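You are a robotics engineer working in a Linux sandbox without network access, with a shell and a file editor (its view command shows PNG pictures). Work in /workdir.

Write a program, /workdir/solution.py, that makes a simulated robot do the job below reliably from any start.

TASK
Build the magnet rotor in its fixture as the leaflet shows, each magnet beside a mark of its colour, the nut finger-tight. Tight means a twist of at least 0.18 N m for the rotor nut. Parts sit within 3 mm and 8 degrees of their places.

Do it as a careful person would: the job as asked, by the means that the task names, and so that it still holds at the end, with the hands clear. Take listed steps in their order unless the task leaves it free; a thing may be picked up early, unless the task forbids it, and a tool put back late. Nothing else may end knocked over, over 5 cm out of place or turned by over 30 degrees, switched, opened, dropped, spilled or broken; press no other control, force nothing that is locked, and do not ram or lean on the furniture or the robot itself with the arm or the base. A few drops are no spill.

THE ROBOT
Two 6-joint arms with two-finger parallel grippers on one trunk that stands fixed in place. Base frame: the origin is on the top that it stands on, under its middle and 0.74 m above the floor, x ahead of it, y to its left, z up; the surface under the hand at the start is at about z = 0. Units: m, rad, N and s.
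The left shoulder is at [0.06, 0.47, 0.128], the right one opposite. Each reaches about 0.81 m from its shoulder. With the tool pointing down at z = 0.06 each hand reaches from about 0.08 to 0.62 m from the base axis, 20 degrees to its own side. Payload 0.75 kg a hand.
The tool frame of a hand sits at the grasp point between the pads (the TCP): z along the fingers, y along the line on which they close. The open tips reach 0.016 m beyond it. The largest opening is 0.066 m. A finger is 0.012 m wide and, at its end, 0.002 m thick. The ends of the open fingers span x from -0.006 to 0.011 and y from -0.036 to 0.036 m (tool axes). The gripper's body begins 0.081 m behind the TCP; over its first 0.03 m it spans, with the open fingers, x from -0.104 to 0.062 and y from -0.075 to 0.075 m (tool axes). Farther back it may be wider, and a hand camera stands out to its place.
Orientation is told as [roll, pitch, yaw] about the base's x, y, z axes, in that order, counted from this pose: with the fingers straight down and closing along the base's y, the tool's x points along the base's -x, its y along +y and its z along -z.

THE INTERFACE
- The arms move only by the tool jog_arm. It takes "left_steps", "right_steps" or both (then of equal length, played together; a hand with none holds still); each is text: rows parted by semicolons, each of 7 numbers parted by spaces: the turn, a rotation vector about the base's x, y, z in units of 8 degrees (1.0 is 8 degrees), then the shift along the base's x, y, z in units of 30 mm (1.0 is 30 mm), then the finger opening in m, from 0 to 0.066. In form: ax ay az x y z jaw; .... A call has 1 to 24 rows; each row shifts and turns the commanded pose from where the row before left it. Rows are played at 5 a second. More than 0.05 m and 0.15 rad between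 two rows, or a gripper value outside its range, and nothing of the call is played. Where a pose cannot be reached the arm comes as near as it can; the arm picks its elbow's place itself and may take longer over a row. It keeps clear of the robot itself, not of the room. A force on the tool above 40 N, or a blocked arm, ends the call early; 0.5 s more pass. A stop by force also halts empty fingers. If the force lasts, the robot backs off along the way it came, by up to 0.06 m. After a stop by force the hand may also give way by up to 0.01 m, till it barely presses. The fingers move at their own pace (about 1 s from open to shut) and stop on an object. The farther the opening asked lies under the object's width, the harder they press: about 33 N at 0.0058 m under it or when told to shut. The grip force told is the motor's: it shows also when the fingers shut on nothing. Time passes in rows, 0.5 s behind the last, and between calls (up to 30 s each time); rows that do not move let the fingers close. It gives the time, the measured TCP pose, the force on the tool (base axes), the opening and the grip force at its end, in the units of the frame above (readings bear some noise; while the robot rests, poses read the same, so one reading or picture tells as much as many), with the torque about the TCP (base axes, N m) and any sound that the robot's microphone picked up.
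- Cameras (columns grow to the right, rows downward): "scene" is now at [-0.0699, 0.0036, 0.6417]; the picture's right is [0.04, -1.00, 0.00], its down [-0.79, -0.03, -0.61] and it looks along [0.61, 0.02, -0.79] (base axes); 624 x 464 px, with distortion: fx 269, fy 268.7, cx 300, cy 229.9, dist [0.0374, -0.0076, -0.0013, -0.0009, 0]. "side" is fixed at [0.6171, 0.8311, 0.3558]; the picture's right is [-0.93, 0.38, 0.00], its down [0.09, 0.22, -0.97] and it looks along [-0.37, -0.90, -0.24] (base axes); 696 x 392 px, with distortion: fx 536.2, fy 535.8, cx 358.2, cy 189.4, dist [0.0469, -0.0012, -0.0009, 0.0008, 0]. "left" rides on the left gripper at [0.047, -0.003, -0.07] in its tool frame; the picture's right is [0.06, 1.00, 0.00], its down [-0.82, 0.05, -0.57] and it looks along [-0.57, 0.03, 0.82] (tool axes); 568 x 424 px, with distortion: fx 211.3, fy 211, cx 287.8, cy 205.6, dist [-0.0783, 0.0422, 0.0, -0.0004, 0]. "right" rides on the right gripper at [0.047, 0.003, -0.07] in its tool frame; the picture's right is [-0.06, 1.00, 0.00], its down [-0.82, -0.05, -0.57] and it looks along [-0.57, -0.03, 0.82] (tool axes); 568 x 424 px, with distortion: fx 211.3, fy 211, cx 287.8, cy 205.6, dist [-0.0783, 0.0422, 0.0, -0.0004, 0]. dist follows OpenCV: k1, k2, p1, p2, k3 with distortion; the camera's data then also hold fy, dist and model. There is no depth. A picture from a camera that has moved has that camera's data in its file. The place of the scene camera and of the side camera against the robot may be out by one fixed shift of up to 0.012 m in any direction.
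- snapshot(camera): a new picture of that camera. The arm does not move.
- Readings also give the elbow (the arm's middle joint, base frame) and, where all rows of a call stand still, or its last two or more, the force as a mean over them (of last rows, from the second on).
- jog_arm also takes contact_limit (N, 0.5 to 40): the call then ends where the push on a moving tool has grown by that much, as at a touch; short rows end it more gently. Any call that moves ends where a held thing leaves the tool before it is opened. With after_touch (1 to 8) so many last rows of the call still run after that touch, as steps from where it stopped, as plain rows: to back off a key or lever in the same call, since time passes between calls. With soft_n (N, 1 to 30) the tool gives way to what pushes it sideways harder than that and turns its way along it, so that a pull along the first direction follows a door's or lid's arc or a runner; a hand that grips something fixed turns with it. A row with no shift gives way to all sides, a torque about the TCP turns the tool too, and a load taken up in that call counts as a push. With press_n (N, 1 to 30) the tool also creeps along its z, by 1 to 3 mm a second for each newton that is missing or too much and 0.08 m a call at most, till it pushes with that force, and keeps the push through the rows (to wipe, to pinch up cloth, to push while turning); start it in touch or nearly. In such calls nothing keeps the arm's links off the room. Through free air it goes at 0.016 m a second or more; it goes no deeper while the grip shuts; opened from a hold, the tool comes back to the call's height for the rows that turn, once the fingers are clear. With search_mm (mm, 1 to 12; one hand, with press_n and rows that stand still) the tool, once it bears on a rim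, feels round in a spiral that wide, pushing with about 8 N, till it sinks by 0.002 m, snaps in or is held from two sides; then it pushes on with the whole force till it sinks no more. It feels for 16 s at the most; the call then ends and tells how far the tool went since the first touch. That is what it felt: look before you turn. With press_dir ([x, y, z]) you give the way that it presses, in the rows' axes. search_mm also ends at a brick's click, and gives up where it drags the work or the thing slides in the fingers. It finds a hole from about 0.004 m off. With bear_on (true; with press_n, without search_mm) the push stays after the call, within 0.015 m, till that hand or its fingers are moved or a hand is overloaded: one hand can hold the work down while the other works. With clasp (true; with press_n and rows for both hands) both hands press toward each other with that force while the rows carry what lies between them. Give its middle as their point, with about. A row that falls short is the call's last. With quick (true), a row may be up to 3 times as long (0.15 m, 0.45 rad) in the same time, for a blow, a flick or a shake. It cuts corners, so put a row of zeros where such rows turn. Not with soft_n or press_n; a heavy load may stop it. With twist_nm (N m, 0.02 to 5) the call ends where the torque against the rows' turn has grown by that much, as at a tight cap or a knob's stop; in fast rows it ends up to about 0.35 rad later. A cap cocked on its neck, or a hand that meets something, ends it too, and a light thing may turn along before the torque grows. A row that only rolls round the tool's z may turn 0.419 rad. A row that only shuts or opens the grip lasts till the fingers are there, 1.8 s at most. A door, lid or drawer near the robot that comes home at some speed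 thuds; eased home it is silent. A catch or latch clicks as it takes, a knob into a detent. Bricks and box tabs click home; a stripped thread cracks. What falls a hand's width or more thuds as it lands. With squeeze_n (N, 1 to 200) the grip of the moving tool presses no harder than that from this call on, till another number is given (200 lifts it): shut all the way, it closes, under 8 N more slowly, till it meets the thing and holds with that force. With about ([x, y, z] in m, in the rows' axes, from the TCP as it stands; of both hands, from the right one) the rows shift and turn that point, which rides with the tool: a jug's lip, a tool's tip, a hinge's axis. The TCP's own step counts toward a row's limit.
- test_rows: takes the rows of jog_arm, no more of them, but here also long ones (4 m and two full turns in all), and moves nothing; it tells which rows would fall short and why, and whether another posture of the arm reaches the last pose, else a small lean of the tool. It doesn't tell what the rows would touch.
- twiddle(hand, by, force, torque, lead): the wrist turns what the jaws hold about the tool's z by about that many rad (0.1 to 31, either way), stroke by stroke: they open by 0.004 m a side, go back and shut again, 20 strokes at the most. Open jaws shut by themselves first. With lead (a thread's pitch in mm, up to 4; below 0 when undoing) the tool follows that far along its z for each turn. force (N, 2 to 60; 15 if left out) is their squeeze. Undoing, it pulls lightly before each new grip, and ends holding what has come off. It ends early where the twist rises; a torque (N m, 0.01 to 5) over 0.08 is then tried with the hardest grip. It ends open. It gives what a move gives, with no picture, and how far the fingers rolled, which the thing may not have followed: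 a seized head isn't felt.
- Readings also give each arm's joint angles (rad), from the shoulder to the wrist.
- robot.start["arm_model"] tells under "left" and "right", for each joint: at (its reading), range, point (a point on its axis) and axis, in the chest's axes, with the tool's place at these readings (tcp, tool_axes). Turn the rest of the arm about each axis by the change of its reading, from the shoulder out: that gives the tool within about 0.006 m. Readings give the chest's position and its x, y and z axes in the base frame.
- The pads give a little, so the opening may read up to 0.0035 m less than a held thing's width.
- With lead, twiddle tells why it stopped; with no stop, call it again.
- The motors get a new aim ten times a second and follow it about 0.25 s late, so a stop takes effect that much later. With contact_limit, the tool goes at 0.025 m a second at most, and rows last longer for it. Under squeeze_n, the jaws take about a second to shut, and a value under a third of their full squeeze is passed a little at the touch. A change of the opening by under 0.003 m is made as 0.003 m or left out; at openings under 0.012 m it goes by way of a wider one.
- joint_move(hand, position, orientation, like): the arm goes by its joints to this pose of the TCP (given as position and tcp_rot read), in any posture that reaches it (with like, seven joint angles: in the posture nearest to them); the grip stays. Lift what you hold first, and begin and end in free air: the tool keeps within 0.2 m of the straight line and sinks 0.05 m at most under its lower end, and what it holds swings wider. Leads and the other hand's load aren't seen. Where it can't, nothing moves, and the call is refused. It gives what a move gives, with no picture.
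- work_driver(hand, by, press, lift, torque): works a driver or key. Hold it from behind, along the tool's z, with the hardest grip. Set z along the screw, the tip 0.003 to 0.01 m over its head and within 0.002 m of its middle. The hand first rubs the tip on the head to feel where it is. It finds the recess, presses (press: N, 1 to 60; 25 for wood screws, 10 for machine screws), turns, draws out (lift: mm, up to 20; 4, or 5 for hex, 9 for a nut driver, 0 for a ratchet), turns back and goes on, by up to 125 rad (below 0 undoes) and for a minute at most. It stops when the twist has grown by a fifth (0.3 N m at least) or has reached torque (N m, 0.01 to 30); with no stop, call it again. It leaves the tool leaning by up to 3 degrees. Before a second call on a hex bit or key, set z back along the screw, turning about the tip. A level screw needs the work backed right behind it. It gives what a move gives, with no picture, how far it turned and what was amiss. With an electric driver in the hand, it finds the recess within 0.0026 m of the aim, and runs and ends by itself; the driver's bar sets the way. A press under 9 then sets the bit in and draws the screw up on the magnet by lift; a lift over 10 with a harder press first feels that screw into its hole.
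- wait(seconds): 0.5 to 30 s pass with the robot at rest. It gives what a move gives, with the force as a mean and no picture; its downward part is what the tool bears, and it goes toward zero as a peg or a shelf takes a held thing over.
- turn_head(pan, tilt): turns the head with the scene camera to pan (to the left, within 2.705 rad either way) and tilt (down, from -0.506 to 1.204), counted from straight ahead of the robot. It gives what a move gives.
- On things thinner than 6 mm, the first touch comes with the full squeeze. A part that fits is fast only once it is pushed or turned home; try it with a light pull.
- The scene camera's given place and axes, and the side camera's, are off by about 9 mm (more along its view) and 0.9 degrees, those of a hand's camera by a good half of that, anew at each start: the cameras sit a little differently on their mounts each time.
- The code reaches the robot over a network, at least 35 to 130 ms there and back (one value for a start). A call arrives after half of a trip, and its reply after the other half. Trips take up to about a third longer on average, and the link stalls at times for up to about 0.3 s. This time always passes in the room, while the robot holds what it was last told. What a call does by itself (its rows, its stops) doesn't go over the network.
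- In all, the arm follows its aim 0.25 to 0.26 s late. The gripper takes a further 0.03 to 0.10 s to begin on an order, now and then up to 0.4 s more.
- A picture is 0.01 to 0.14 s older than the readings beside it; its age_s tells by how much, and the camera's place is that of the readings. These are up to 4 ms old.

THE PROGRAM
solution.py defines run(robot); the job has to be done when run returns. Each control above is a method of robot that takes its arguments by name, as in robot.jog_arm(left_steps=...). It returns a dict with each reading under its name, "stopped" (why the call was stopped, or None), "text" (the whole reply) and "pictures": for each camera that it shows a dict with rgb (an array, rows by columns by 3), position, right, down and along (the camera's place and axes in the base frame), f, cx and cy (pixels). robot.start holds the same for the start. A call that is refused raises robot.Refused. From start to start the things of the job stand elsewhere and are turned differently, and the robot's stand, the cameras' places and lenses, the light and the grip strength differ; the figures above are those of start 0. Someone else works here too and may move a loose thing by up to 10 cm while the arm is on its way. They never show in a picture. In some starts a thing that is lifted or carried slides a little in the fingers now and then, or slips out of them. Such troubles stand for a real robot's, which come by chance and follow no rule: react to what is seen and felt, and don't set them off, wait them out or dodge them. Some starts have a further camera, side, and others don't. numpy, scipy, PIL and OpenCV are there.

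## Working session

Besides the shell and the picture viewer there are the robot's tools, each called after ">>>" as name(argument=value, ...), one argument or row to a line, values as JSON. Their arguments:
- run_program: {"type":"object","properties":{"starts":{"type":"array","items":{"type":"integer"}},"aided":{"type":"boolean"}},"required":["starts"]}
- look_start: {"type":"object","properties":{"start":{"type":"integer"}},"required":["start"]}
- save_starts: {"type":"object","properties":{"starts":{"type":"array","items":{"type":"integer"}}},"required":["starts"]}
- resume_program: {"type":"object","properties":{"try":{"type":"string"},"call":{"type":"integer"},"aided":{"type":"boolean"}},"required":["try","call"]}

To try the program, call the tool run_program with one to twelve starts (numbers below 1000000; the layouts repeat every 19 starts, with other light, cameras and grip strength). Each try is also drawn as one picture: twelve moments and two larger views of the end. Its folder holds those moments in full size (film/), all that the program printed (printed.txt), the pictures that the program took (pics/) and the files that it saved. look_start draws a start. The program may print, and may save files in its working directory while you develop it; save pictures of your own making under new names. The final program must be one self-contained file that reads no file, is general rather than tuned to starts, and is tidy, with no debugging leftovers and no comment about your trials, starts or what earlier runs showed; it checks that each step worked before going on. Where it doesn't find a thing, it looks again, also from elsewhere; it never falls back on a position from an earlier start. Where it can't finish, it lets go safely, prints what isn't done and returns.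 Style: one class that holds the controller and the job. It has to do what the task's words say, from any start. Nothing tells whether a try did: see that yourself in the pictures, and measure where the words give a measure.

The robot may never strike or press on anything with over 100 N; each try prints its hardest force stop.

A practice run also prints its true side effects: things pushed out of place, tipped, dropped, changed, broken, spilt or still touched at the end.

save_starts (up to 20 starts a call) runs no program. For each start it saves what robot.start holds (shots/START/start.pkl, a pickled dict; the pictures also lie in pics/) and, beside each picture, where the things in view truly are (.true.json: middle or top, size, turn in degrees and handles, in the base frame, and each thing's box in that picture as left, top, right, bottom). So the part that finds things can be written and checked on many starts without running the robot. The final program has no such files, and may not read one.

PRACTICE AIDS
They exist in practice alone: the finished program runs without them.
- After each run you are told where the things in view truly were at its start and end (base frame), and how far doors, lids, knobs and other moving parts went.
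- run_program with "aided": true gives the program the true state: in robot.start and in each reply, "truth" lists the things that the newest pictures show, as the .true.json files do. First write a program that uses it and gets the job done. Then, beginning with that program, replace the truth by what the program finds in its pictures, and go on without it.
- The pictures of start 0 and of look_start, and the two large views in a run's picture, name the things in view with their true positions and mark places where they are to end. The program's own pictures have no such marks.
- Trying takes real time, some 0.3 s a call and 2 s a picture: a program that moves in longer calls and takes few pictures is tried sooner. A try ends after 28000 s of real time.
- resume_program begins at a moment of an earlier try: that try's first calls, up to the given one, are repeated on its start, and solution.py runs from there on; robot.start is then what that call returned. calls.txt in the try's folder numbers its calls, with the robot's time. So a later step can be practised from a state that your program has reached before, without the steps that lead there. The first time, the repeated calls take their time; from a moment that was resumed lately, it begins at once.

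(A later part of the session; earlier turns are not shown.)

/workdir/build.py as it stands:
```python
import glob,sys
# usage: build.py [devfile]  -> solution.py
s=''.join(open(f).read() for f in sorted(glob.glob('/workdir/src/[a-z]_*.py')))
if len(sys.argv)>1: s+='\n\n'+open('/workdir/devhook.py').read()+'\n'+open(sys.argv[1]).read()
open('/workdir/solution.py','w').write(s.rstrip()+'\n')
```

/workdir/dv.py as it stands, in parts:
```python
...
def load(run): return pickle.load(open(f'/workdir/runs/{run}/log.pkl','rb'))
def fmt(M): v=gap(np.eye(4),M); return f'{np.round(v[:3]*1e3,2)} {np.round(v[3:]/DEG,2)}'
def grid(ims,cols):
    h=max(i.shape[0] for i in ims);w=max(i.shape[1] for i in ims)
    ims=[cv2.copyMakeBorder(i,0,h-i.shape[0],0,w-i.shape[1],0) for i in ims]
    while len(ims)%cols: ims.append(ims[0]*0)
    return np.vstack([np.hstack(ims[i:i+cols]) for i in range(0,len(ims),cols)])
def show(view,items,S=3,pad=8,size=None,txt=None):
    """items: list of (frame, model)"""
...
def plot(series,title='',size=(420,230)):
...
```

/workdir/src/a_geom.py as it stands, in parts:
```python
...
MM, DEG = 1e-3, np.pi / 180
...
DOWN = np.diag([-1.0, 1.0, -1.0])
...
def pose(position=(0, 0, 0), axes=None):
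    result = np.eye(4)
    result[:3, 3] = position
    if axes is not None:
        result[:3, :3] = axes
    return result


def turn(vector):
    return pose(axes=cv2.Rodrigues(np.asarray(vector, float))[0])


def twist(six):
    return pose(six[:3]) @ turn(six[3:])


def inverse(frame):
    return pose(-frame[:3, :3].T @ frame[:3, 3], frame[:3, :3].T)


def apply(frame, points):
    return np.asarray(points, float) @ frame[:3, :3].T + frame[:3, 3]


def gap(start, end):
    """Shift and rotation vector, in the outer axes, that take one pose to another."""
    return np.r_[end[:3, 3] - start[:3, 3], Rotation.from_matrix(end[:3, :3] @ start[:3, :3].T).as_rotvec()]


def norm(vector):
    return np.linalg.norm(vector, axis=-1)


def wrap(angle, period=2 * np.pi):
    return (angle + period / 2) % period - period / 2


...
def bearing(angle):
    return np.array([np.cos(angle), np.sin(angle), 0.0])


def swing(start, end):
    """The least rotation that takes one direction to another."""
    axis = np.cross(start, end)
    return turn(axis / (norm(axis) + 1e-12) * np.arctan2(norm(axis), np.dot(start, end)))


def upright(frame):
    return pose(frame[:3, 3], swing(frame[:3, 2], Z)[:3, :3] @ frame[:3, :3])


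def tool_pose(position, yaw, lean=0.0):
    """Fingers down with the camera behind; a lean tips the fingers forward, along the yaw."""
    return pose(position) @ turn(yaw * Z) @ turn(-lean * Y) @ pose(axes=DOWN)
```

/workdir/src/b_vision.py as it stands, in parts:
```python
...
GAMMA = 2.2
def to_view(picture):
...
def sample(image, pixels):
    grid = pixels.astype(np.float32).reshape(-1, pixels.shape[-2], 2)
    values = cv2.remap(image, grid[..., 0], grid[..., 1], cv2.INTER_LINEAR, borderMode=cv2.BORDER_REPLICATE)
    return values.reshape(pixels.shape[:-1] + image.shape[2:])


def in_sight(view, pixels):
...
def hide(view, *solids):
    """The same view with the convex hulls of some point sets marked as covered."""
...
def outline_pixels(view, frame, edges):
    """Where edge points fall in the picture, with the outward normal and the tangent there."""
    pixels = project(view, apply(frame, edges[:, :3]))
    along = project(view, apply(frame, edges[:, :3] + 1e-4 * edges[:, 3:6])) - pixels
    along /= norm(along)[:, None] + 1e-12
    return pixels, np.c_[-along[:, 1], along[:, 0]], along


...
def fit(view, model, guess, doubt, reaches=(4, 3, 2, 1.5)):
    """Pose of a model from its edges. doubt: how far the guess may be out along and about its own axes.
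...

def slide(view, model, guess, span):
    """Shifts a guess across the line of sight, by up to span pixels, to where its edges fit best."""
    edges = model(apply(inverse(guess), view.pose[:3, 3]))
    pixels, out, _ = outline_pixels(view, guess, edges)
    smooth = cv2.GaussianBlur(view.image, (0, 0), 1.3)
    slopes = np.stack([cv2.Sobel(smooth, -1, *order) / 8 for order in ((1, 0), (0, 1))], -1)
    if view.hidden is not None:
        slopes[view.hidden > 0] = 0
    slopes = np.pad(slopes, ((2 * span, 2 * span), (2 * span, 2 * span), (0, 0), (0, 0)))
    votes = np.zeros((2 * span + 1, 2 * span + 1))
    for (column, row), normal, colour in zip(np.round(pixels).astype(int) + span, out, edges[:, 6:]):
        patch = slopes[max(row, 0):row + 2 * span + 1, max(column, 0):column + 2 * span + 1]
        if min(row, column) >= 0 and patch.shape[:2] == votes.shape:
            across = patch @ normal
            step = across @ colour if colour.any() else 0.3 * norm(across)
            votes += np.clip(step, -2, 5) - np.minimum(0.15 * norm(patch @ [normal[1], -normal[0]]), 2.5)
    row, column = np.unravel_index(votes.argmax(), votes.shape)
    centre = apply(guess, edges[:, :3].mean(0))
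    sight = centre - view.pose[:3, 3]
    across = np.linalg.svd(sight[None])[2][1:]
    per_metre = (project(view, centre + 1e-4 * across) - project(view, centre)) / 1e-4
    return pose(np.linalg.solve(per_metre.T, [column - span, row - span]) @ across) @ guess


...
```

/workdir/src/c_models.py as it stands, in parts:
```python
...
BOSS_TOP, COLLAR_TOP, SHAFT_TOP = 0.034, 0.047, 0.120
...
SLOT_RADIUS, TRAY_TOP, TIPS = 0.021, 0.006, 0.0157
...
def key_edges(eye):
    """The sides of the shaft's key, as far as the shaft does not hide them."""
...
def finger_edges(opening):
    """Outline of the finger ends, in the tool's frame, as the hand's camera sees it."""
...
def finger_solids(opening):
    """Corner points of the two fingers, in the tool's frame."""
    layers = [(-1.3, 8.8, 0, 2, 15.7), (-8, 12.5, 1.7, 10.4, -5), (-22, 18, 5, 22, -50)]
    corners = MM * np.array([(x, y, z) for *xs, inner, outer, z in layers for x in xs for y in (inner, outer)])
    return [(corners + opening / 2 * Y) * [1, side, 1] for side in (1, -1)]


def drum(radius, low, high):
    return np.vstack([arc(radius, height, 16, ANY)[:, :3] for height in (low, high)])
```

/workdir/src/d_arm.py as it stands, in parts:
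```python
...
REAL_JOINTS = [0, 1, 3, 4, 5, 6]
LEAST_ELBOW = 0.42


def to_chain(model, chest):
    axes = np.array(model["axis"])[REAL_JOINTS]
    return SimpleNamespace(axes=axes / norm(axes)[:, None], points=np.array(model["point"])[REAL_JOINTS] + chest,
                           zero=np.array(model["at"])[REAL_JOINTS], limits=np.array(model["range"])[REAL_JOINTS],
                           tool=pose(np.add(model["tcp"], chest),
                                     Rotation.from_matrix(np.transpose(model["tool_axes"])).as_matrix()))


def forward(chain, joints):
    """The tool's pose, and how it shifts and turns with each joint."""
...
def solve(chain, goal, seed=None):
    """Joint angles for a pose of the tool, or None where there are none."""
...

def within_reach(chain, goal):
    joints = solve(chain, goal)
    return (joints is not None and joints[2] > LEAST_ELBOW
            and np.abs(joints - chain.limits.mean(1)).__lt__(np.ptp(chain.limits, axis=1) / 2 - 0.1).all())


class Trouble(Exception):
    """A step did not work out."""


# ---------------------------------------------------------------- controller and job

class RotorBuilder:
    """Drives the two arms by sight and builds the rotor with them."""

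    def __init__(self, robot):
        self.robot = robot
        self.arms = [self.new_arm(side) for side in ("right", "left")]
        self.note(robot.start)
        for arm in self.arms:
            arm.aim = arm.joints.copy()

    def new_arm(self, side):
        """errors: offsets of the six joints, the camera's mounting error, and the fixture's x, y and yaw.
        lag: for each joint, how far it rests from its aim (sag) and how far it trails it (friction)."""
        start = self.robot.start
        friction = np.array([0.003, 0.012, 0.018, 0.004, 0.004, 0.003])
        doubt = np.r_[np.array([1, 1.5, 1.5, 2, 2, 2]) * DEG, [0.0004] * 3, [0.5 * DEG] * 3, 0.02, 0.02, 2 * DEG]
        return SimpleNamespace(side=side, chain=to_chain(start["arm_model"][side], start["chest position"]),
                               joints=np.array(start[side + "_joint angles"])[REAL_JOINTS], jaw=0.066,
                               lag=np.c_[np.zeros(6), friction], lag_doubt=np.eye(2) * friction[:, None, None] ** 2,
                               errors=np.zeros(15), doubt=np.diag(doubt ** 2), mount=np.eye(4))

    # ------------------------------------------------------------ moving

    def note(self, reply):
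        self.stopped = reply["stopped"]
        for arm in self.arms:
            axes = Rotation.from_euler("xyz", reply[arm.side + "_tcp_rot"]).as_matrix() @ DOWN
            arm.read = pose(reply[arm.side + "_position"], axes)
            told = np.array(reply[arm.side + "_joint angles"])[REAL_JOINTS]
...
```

View /workdir/v/a.png

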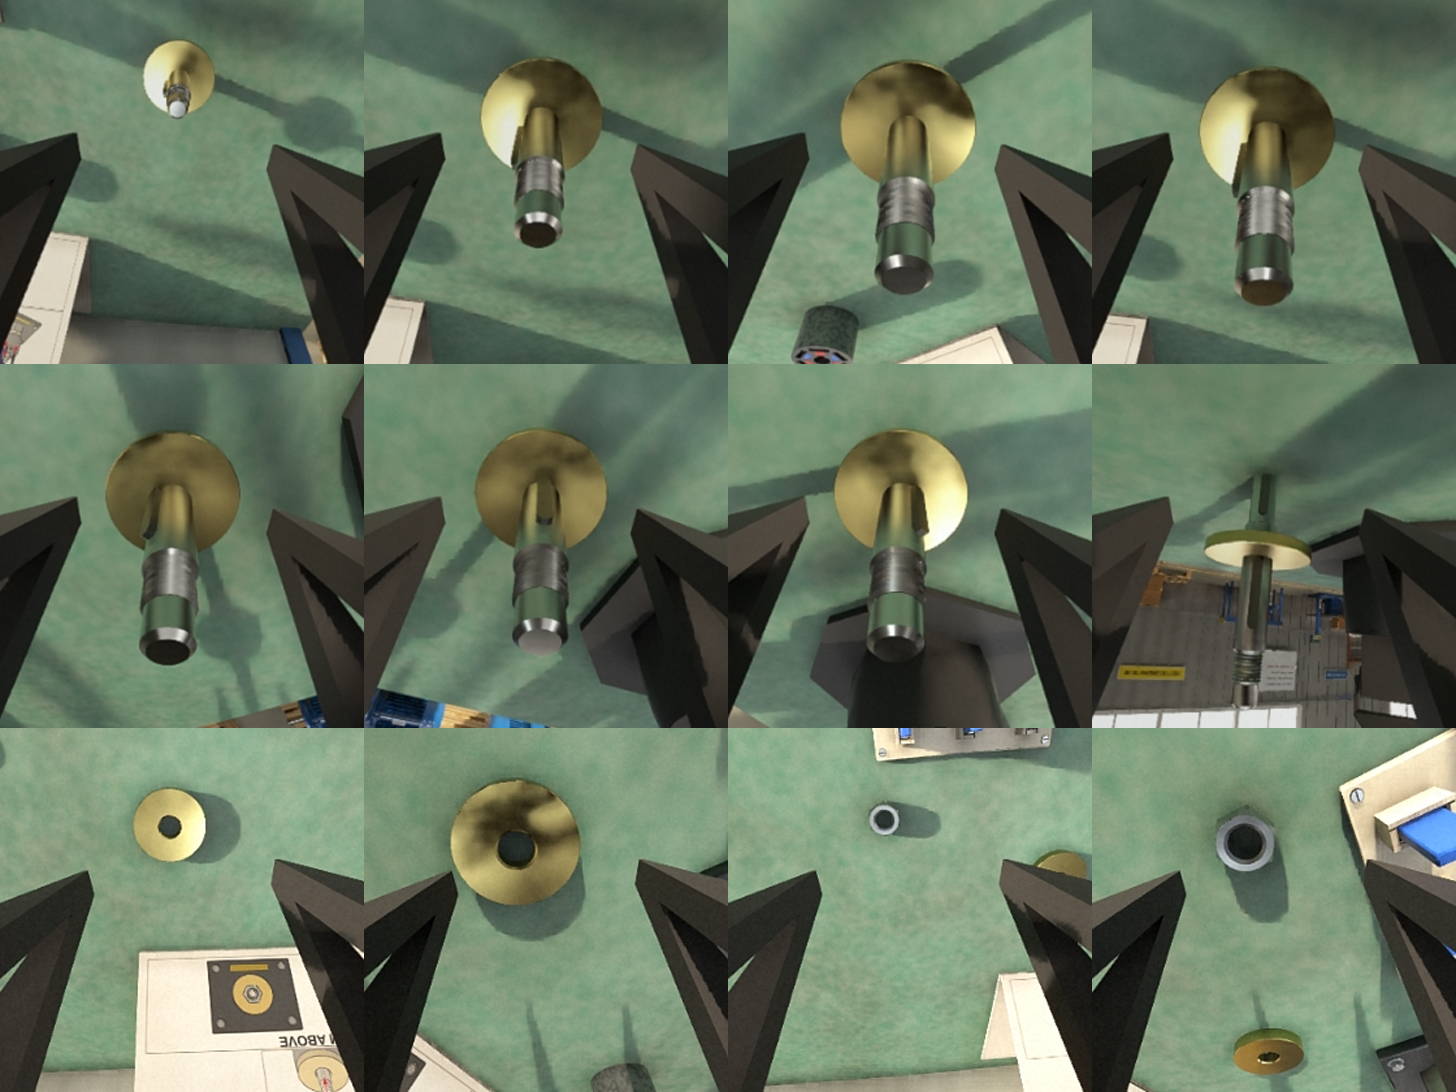

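```bash
cd /workdir && cat > t4.py <<'E'
from dv import *
def support(view,frame,edges):
    if not len(edges): return 0.
    px,out,_=outline_pixels(view,frame,edges)
    a,b=sample(view.image,(px+1.2*out)[None])[0],sample(view.image,(px-1.2*out)[None])[0]
    st=((a-b)*edges[:,6:]).sum(1)
    return (np.clip(st,-8,12)*in_sight(view,px)).sum()
L=load('006_start7'); ims=[]; S=[]
for i in range(0,16):
    tag,hand,snap,rd=L[i]
    v=to_view(snap['pictures'][hand])
    if i in (8,9): continue
    model,g=(shaft_edges,pose([.25,.407,0])) if i<8 else (ring_edges,pose([.336,-.066,0])) if i<13 else (nut_edges,pose([.266,-.226,0]))
    g=slide(v,model,g,40); g,q=fit(v,model,g,[.01]*3+[.06,.06,1e-4],(8,5,3)); g,q=fit(v,model,g,[.01]*3+[.06,.06,1e-4]); print(i,round(q,2),fmt(g))
    it=[(g,model)]
    if i<8:
        A=np.arange(0,360,2)*DEG; s=[]
        for a in A:
            f=g@turn(a*Z); s.append(support(v,f,key_edges(apply(inverse(f),v.pose[:3,3]))))
        S.append(s); it.append((g@turn(109*DEG*Z),key_edges))
    if i not in (1,4): ims.append(show(v,it,S=4,size=330))
ims+=[plot(S[2:6],'',(330,330)),plot(S[6:],'',(330,330)),plot([np.sum(S[3:],0)],'',(330,330))]; print(np.argmax(np.sum(S[3:],0))*2,[np.argmax(s)*2 for s in S])
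cv2.imwrite('v/a.png',grid(ims,5))
E
python t4.py
```

```text
0 0.76 [252.2  405.92  -1.83] [ 0.23 -0.37  0.  ]
1 0.78 [250.86 405.68  -0.35] [ 0.22 -0.18 -0.  ]
2 0.83 [250.91 406.25   0.51] [ 0.44 -0.41 -0.  ]
3 0.79 [249.15 406.57   0.66] [ 0.27 -0.3   0.  ]
4 0.75 [250.43 406.12   0.95] [ 0.4  -0.48  0.  ]
5 0.83 [252.18 405.73   1.34] [ 0.26 -0.73  0.  ]
6 0.75 [252.55 408.28   0.83] [ 0.25 -0.59 -0.  ]
7 0.83 [251.66 408.94   0.64] [ 0.12 -0.51  0.  ]
10 0.9 [348.08 -63.65  -6.53] [-1.4  -2.14  0.  ]
11 0.85 [340.11 -61.35  -3.68] [-4.25 -3.27 -0.01]
12 0.84 [340.91 -60.18  -5.97] [-1.08 -3.92  0.  ]
13 0.66 [ 276.14 -226.44    3.48] [-0.68 -0.54 -0.  ]
14 0.66 [ 268.87 -221.51   -1.37] [-0.35 -1.72  0.  ]
15 0.7 [ 269.94 -222.7    -0.5 ] [-0.35 -2.21 -0.  ]
108 [np.int64(40), np.int64(38), np.int64(42), np.int64(330), np.int64(42), np.int64(358), np.int64(160), np.int64(102)]
```

View /workdir/v/a.png

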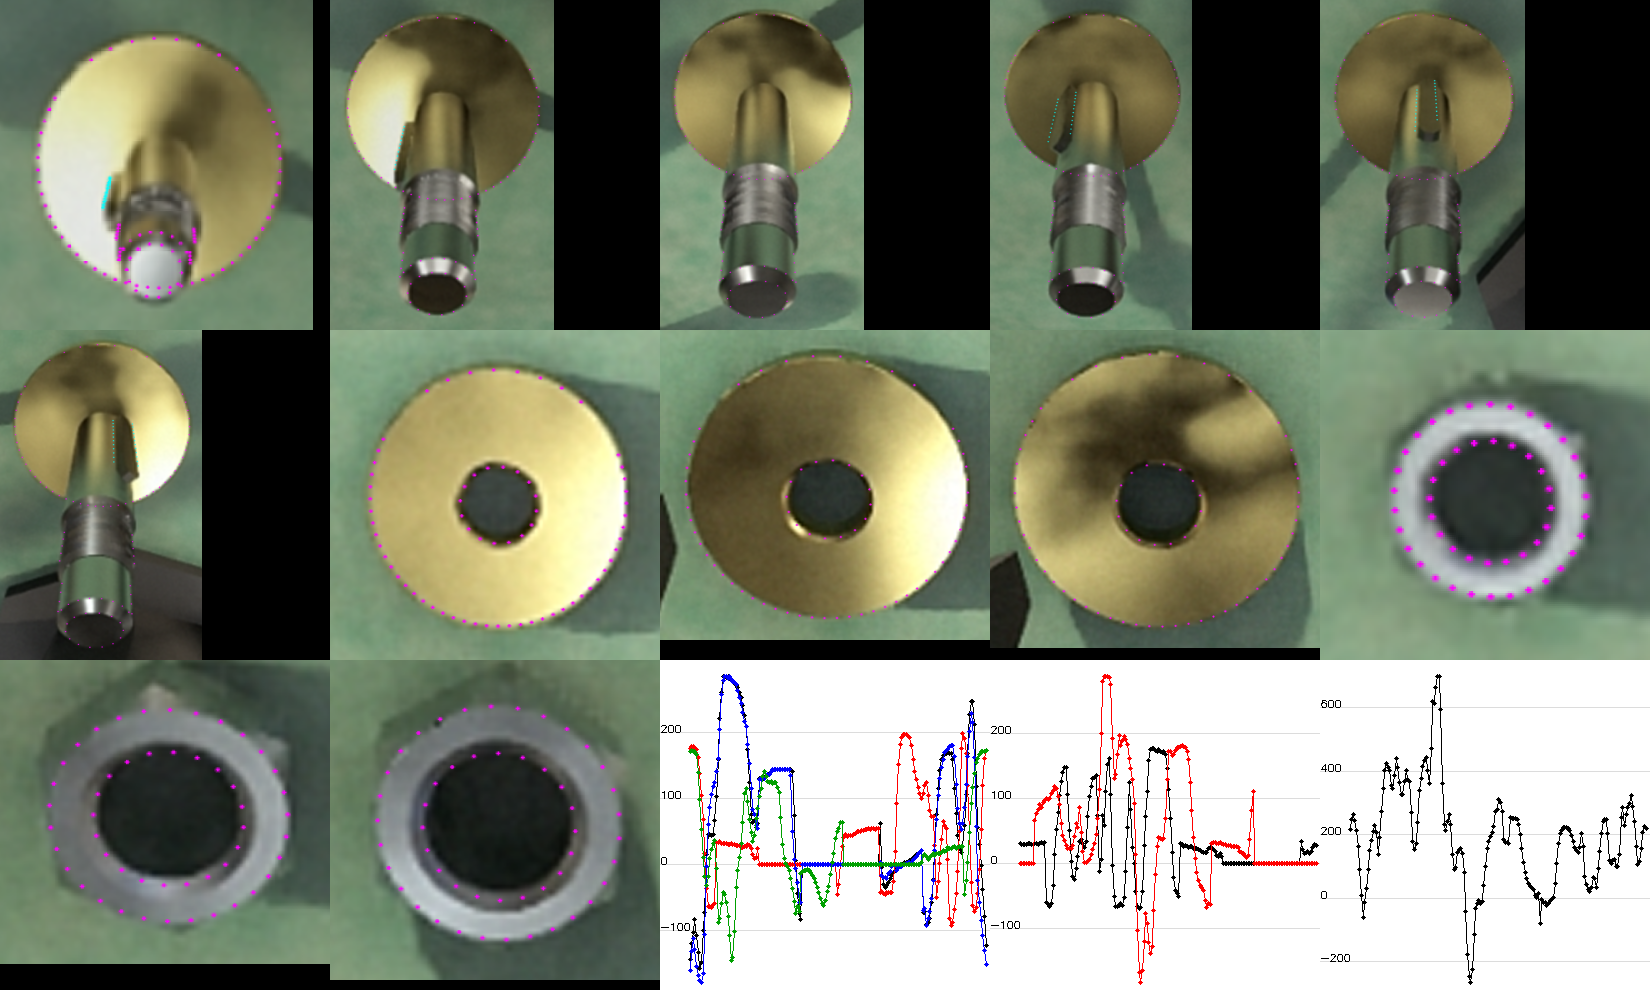

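```bash
cd /workdir && cp -r src src_old && python - <<'E'
s=open('src/b_vision.py').read()
s=s.replace('''def slide(view''','''def support(view, frame, model):
    """How much of a model's colour steps the picture shows at this very pose."""
    edges = model(apply(inverse(frame), view.pose[:3, 3]))
    if not len(edges):
        return 0.0
    pixels, out, _ = outline_pixels(view, frame, edges)
    left, right = sample(view.image, np.stack([pixels - 1.2 * out, pixels + 1.2 * out]))
    return np.clip(((right - left) * edges[:, 6:]).sum(1), -8, 12) @ in_sight(view, pixels)


def best_turn(sightings, model, period=2 * np.pi):
    """The turn about a thing's own axis that its pictures support best, and the lead over any other."""
    angles = np.arange(0, period, 2 * DEG)
    scores = np.array([sum(support(view, frame @ turn(angle * Z), model) for view, frame in sightings)
                       for angle in angles])
    scores = (2 * scores + np.roll(scores, 1) + np.roll(scores, -1)) / 4
    best = angles[scores.argmax()]
    return best, scores.max() - scores[np.abs(wrap(angles - best, period)) > 20 * DEG].max()


def slide(view''')
open('src/b_vision.py','w').write(s)
s=open('src/d_arm.py').read()
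a=s.index('def within_reach'); 
s=s[:a]+'''def within_reach(chain, goal):
    joints = solve(chain, goal)
    return (joints is not None and joints[2] > LEAST_ELBOW
            and (joints > chain.limits[:, 0] + 0.1).all() and (joints < chain.limits[:, 1] - 0.1).all())


class Trouble(Exception):
    """A step did not work out."""


# ---------------------------------------------------------------- controller and job

class RotorBuilder:
    """Drives the two arms by sight and builds the rotor with them."""

    def __init__(self, robot):
        self.robot = robot
        self.arms = [self.new_arm(side) for side in ("right", "left")]
        self.note(robot.start)
        for arm in self.arms:
            arm.aim = arm.joints.copy()
            arm.lens = inverse(arm.read) @ to_view(robot.start["pictures"][arm.side]).pose
        self.places = {}

    def new_arm(self, side):
        """A joint rests where its aim, less its sag and the lead that friction takes up, puts it.

        errors: offsets of the six joints, the camera's mounting error, and the fixture's x, y and yaw."""
        start = self.robot.start
        doubt = np.r_[np.array([1, 1.5, 1.5, 2, 2, 2]) * DEG, [0.0004] * 3, [0.5 * DEG] * 3, 0.02, 0.02, 2 * DEG]
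        return SimpleNamespace(side=side, chain=to_chain(start["arm_model"][side], start["chest position"]),
                               jaw=OPEN, sag=np.zeros(6), lead=np.zeros(6), mount=np.eye(4),
                               errors=np.zeros(15), doubt=np.diag(doubt ** 2))

    # ------------------------------------------------------------ moving

    def note(self, reply):
        self.stopped = reply["stopped"]
        for arm in self.arms:
            axes = Rotation.from_euler("xyz", reply[arm.side + "_tcp_rot"]).as_matrix() @ DOWN
            arm.joints = np.array(reply[arm.side + "_joint angles"])[REAL_JOINTS]
            arm.width = reply[arm.side + "_width"]
            self.note_pose(arm, pose(reply[arm.side + "_position"], axes))
        return reply

    def note_pose(self, arm, read):
        joints = solve(arm.chain, read, arm.joints)
        arm.read, arm.joints = read, arm.joints if joints is None else joints

    def tool(self, arm):
        """Where the tool truly is, as far as its camera has shown."""
        return forward(arm.chain, arm.joints + arm.errors[:6])[0]

    def play(self, arm, aims, **options):
        """Takes the commanded pose through a list of joint aims."""
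        rows, last = [], forward(arm.chain, arm.aim)[0]
        for aim in aims:
            following = forward(arm.chain, aim)[0]
            step, last = gap(last, following), following
            count = int(max(norm(step[:3]) / 0.046, norm(step[3:]) / 0.145)) + 1
            units = np.r_[step[3:] / (8 * DEG), step[:3] / 0.03] / count
            rows += [" ".join(f"{value:.4f}" for value in (*units, arm.jaw))] * count
        arm.aim = aims[-1]
        for first in range(0, len(rows), 24):
            self.note(self.robot.jog_arm(**{arm.side + "_steps": ";".join(rows[first:first + 24])}, **options))
            if self.stopped:
                self.lose_track(arm)
                break

    def lose_track(self, arm):
        """After a stop or a call that moves by itself, the aim is taken to be at rest."""
        arm.aim, arm.lead = arm.joints + arm.sag, np.zeros(6)

    def glide(self, arm, *goals, pace=0.03, free=True):
        """Moves along straight lines, leading each joint by its friction. Free moves teach the sag."""
        track = [arm.joints + arm.errors[:6]]
        for goal in goals:
            first, last = track[-1], solve(arm.chain, goal)
            if last is None:
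                raise Trouble(f"the {arm.side} arm cannot reach {np.round(goal[:3, 3], 3)}")
            origin = forward(arm.chain, first)[0][:3, 3]
            count = int(max(norm(goal[:3, 3] - origin) / pace, np.abs(last - first).max() / 0.13)) + 1
            for share in np.arange(1, count + 1) / count:
                seed = first + share * (last - first)
                frame = pose(origin + share * (goal[:3, 3] - origin), forward(arm.chain, seed)[0][:3, :3])
                joints = solve(arm.chain, frame, seed)
                track.append(seed if joints is None else joints)
        track, aims = np.array(track) - arm.errors[:6], []
        for step, joints in zip(np.diff(track, axis=0), track[1:]):
            arm.lead = arm.lead + (np.sign(step) * FRICTION - arm.lead) * np.minimum(np.abs(step) / 0.003, 1)
            aims.append(joints + arm.sag + arm.lead)
        self.play(arm, aims + aims[-1:] * (1 + (pace > 0.01)))
        travel = np.abs(np.diff(track[:, :3], axis=0)).sum(0)
        arm.doubt[:6, :6] += np.eye(6) * (0.004 * norm(travel)) ** 2
        if free and not self.stopped:
            arm.sag = np.clip(arm.sag + (0.9 if norm(travel) > 0.1 else 0.6) * (track[-1] - arm.joints), -0.12, 0.12)

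    def settle(self, arm, goal, held=np.eye(4), across=0.0005, height=0.0015, tries=10, pace=0.01):
        """Brings the tool, or a thing held at a pose in it, to rest within the given distances of a goal."""
        for attempt in range(tries + 1):
            now = self.tool(arm) @ held
            miss = gap(now, goal)
            near = norm(miss[:2]) < across and abs(miss[2]) < height and norm(miss[3:]) < 0.006 + 6 * across
            if near or attempt == tries:
                return near
            slack = turn(-miss[3:] * min(1.0, 0.003 / norm(miss[3:])))
            self.glide(arm, pose(goal[:3, 3], (slack @ goal)[:3, :3]) @ inverse(held), pace=pace)
            if self.stopped:
                raise Trouble(f"the {arm.side} arm was stopped: {self.stopped}")

    def grip(self, arm, opening, **options):
        arm.jaw = opening
        self.play(arm, [arm.aim] * 3, **options)

    # ------------------------------------------------------------ seeing

    def snap(self, arm):
        view = to_view(self.robot.snapshot(camera=arm.side)["pictures"][arm.side])
        self.note_pose(arm, view.pose @ inverse(arm.lens))
        return view

    def calibrate_camera(self, arm):
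        """Finds how the hand's camera sits on its mount from where the open fingers show."""
        view = self.snap(arm)
        sight = arm.read[:3, 3] - view.pose[:3, 3]

        def model(eye):
            return finger_edges(arm.width)

        guesses = [slide(view, model, pose(share * sight) @ arm.read, 32) for share in (-0.12, -0.06, 0, 0.06, 0.12)]
        seen, quality = max((fit(view, model, guess, [0.01] * 3 + [0.008] * 3, (5, 3, 2, 1.5)) for guess in guesses),
                            key=lambda result: result[1])
        arm.mount = inverse(seen) @ arm.read
        return quality > 0.7

    def camera_pose(self, arm):
        return self.tool(arm) @ twist(arm.errors[6:12]) @ arm.mount @ arm.lens

    def look(self, arm):
        """A picture from the hand, with the camera's true place and the fingers marked as covering."""
        view = self.snap(arm)
        view.pose = self.camera_pose(arm)
        return hide(view, *(apply(self.tool(arm), finger) for finger in finger_solids(arm.width)))

    def learn_errors(self, arm, view, seen, level=0.0, doubts=(0.0005, 0.2 * DEG), landmark=False):
        """Corrects the arm's errors by a thing that is known to stand upright at a given level.

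        The fixture is a landmark as well. Returns the thing's pose after the correction."""
        tool, slopes = forward(arm.chain, arm.joints + arm.errors[:6])
        slopes = np.c_[slopes, np.kron(np.eye(2), tool[:3, :3]), -np.eye(6)[:, [0, 1, 5]]]
        slopes[:3, :12] += np.cross(slopes[3:, :12].T, seen[:3, 3] - tool[:3, 3]).T
        rows = list(range(6)) if landmark else [2, 3, 4]
        expected = self.fixture_pose(arm) if landmark else upright(pose(seen[:3, 3] * [1, 1, 0], seen[:3, :3]))
        miss, slopes = gap(seen, pose(level * Z) @ expected)[rows], slopes[rows]
        spread = slopes @ arm.doubt @ slopes.T + np.diag(np.repeat(doubts, 3)[rows] ** 2)
        gain = arm.doubt @ slopes.T @ np.linalg.inv(spread)
        arm.errors += gain @ miss
        arm.doubt -= gain @ slopes @ arm.doubt
        before, view.pose = view.pose, self.camera_pose(arm)
        return view.pose @ inverse(before) @ seen

    def fixture_pose(self, arm):
        return pose([*arm.errors[12:14], 0.0]) @ turn(arm.errors[14] * Z)
'''
s=s.replace("LEAST_ELBOW = 0.42\n","LEAST_ELBOW = 0.42\nFRICTION = np.array([0.002, 0.012, 0.006, 0.003, 0.004, 0.002])\nOPEN = 0.066\n")
open('src/d_arm.py','w').write(s)
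E
cat > devhook.py <<'E'
import pickle,time
np.set_printoptions(suppress=True,linewidth=200)
def fmt(M): v=gap(np.eye(4),M); return f'{np.round(v[:3]*1e3,1)} {np.round(v[3:]/DEG,1)}'
LOG=open('log.txt','w')
def P(*a): print(*a,file=LOG,flush=True)
VIEWS=[]
def keep(tag,view,*frames):
    VIEWS.append((tag,{k:(v.astype(np.uint8) if k=='image' else v) for k,v in vars(view).items() if k!='light'},frames))
def dump():
    pickle.dump(VIEWS,open('views.pkl','wb'))
E
cat >> dv.py <<'E'
def views(run):
    out=[]
    for tag,d,fr in pickle.load(open(glob.glob(f'/workdir/runs/{run}*')[0]+'/views.pkl','rb')):
        v=SimpleNamespace(**d); v.image=v.image.astype(np.float32); v.light=v.image**GAMMA; out.append((tag,v,fr))
    return out
E
cat > d4.py <<'E'
def run(robot):
    try: go(robot)
    finally: dump()
def go(robot):
    b=RotorBuilder(robot); T={t['name']:t for t in robot.start['truth']}
    c=np.mean([t['centre'] for t in robot.start['truth'] if t['name']=='blue magnet'],0)*[1,1,0]+[.009,.21,0]
    note=b.note
    def n2(r): b.last=r; return note(r)
    b.note=n2
    for arm in b.arms:
        b.glide(arm,tool_pose([.25,.4*(1 if arm.side=='left' else -1),.25],0)); P(arm.side,b.calibrate_camera(arm),fmt(arm.mount)); arm.errors[12:14]=c[:2]
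    arm=b.arms[1]
    def st(tag,held,goal): P('  ',tag,fmt(inverse(goal)@b.tool(arm)@held),b.last['left_wrist_force'],arm.width,b.stopped or '')
    def sight(model,g,span=0,cover=(),**k):
        v=hide(b.look(arm),*cover); g0=g
        if span: g=slide(v,model,g,span); g,q=fit(v,model,g,[.02]*3+[.06]*3,(10,7,5))
        g,q=fit(v,model,g,[.01]*3+[.05]*3); keep(model.__name__,v,g); P(' sight',model.__name__,round(q,2),fmt(inverse(g0)@g)); b.v=v
        return b.learn_errors(arm,v,g,**k)
    def inhand(model,held):
        v=b.look(arm); g,q=fit(v,model,b.tool(arm)@held,[.004]*3+[.05]*3,(6,4,3,2,1.5)); keep('held',v,g); h=inverse(b.tool(arm))@g; P(' held',round(q,2),fmt(inverse(held)@h)); return h
    def insert(held,seat,mouth,yaw=0):
        for d in (.006,.002):
            P('settle',b.settle(arm,pose((mouth+d)*Z)@seat,held,across=.0004,height=.001,pace=.004)); st('at',held,seat)
        last=1;stuck=0
        for i in range(24):
            now=b.tool(arm)@held; h=now[2,3]-seat[2,3]
            if h<.0005: break
            stuck=stuck+1 if last-h<.001 else 0; last=h
            if stuck>4: break
            base=pose([*(seat if h>mouth-.002 else now)[:2,3],now[2,3]-.007],(seat if h>mouth-.002 else now)[:3,:3])
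            if not stuck: b.glide(arm,base@inverse(held),pace=.002,free=False); st('push',held,seat)
            else:
                r=.0008*stuck
                for k in range(6):
                    b.glide(arm,pose(r*bearing(k*np.pi*2/3+k//3))@base@turn(Z*(-1)**k*2*DEG*stuck)@inverse(held),pace=.002,free=False); st('wig',held,seat)
                    if (b.tool(arm)@held)[2,3]<now[2,3]-.002: break
    b.glide(arm,tool_pose(c+[0,0,.16],0)); sight(fixture_edges,b.fixture_pose(arm),50,landmark=True)
    b.glide(arm,tool_pose(c+[0,0,.10],0.5)); sight(fixture_edges,b.fixture_pose(arm),landmark=True)
    # shaft
    t=T['collared shaft']; S=pose(np.array(t['centre'])*[1,1,0]); P('true key',t['yaw']+90)
    b.glide(arm,tool_pose(c+[0,0,.18],0),tool_pose(S[:3,3]+[0,0,.18],0)); S=upright(sight(shaft_edges,S,40)); S=pose(S[:3,3])
    b.settle(arm,tool_pose(S[:3,3]+[0,0,.10],0),across=.003,height=.004); sg=[]
    for yaw in (-2,-1,0,1,2):
        b.glide(arm,tool_pose(S[:3,3]+[0,0,.095],yaw-.5)); g=sight(shaft_edges,S,8); S=pose(g[:3,3]); sg.append((b.v,pose(g[:3,3],swing(Z,g[:3,2])[:3,:3])))
    a,lead=best_turn(sg,key_edges); P('key',a/DEG,lead); S=S@turn(a*Z)
    G=S@tool_pose([0,0,.07+TIPS],0); b.glide(arm,G); g=sight(shaft_edges,S,8); S=pose(g[:3,3])@turn(a*Z); G=S@tool_pose([0,0,.07+TIPS],0)
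    arm.jaw=.03; P('settle',b.settle(arm,G,across=.0007)); b.grip(arm,0); held=inverse(b.tool(arm))@S; P('grip',arm.width,fmt(held)); held=inhand(shaft_edges,held)
    b.glide(arm,pose([0,0,.07])@b.tool(arm),pace=.012); held=inhand(shaft_edges,held)
    F=b.fixture_pose(arm); b.glide(arm,F@pose([0,0,.07])@inverse(held)); b.settle(arm,F@pose([0,0,.046]),held,across=.002,height=.003)
    held=inhand(shaft_edges,held); cov=lambda: [apply(b.tool(arm)@held,s) for s in (drum(.028,.041,.047),drum(.011,0,.12))]
    seat=sight(fixture_edges,b.fixture_pose(arm),cover=cov(),landmark=True); P('seat',fmt(seat),'F',fmt(b.fixture_pose(arm)))
    insert(held,seat,BOSS_TOP); inhand(shaft_edges,held)
    b.grip(arm,.04); b.glide(arm,pose([0,0,.06])@b.tool(arm),pace=.012); g=sight(shaft_edges,b.fixture_pose(arm)); P('end',fmt(inverse(b.fixture_pose(arm))@g))
    # core
    t=T['rotor core']; S=pose(np.array(t['centre'])*[1,1,0])@turn((t['yaw']+90)*DEG*Z); arm.jaw=OPEN
    b.glide(arm,pose([0,0,.02])@b.tool(arm),tool_pose(S[:3,3]+[0,0,.17],0),tool_pose(S[:3,3]+[0,0,.12],0)); S=sight(core_edges,S,30)
    G=upright(S)@tool_pose([0,0,.065],0); b.settle(arm,G,across=.002,height=.003,pace=.02); S=upright(sight(core_edges,S,5))
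    P('settle',b.settle(arm,S@tool_pose([0,0,.06],0),across=.001)); P('settle',b.settle(arm,S@tool_pose([0,0,.02+TIPS],0),across=.001))
    b.grip(arm,0); held=inverse(b.tool(arm))@S; P('grip',arm.width,fmt(held)); held=inhand(core_edges,held)
    b.glide(arm,pose([0,0,.03])@b.tool(arm),pace=.01); held=inhand(core_edges,held); P(fmt(b.tool(arm)),arm.sag)
    b.glide(arm,pose([0,0,.125])@b.tool(arm)); F=b.fixture_pose(arm); b.glide(arm,F@pose([0,0,.145])@inverse(held)); b.settle(arm,F@pose([0,0,.13]),held,across=.002,height=.003)
    held=inhand(core_edges,held); cov=[apply(b.tool(arm)@held,drum(.029,0,.04)),apply(F,drum(.028,.041,.047)),apply(F,drum(.011,0,.12))]
    seat=sight(fixture_edges,b.fixture_pose(arm),cover=cov,landmark=True)@pose([0,0,COLLAR_TOP]); P('seat',fmt(seat),'F',fmt(b.fixture_pose(arm)))
    insert(held,seat,SHAFT_TOP-COLLAR_TOP); inhand(core_edges,held)
    b.grip(arm,OPEN); b.glide(arm,pose([0,0,.07])@b.tool(arm),pace=.012); g=sight(core_edges,seat,level=COLLAR_TOP); P('end',fmt(inverse(b.fixture_pose(arm))@g))
E
python build.py d4.py
```

```text
(no output)
```

>>> run_program(
  starts=[7],
  aided=true,
)

```text
start 7: the program ran to its end; ended at 259 s after 175 calls; force stops 0; side effects: none; picture: runs/011_start7/film.png
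truly, at the start (base frame, m): collared shaft middle [0.25, 0.407, 0.06], turned 19.0 degrees; rotor core middle [0.36, 0.188, 0.02], turned -138.0 degrees; red magnet middle [0.149, -0.116, 0.026], turned -90.0 degrees; blue magnet middle [0.201, -0.116, 0.026], turned -90.0 degrees; red magnet middle [0.149, -0.16, 0.026], turned -90.0 degrees; blue magnet middle [0.201, -0.16, 0.026], turned -90.0 degrees; red magnet middle [0.149, -0.204, 0.026], turned -90.0 degrees; blue magnet middle [0.201, -0.204, 0.026], turned -90.0 degrees; balance ring middle [0.336, -0.066, 0.005], turned 119.0 degrees; rotor nut middle [0.266, -0.226, 0.006], turned 118.0 degrees; leaflet middle [0.565, 0.099, 0.133], turned -93.0 degrees
truly, at the end (base frame, m): collared shaft middle [0.21, 0.05, 0.07], turned -93.0 degrees; rotor core middle [0.21, 0.049, 0.078], turned -97.0 degrees; red magnet middle [0.149, -0.116, 0.026], turned -90.0 degrees; blue magnet middle [0.201, -0.116, 0.026], turned -90.0 degrees; red magnet middle [0.149, -0.16, 0.026], turned -90.0 degrees; blue magnet middle [0.201, -0.16, 0.026], turned -90.0 degrees; red magnet middle [0.149, -0.204, 0.026], turned -90.0 degrees; blue magnet middle [0.201, -0.204, 0.026], turned -90.0 degrees; balance ring middle [0.336, -0.066, 0.005], turned 119.0 degrees; rotor nut middle [0.266, -0.226, 0.006], turned 118.0 degrees; leaflet middle [0.565, 0.099, 0.133], turned -93.0 degrees
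```

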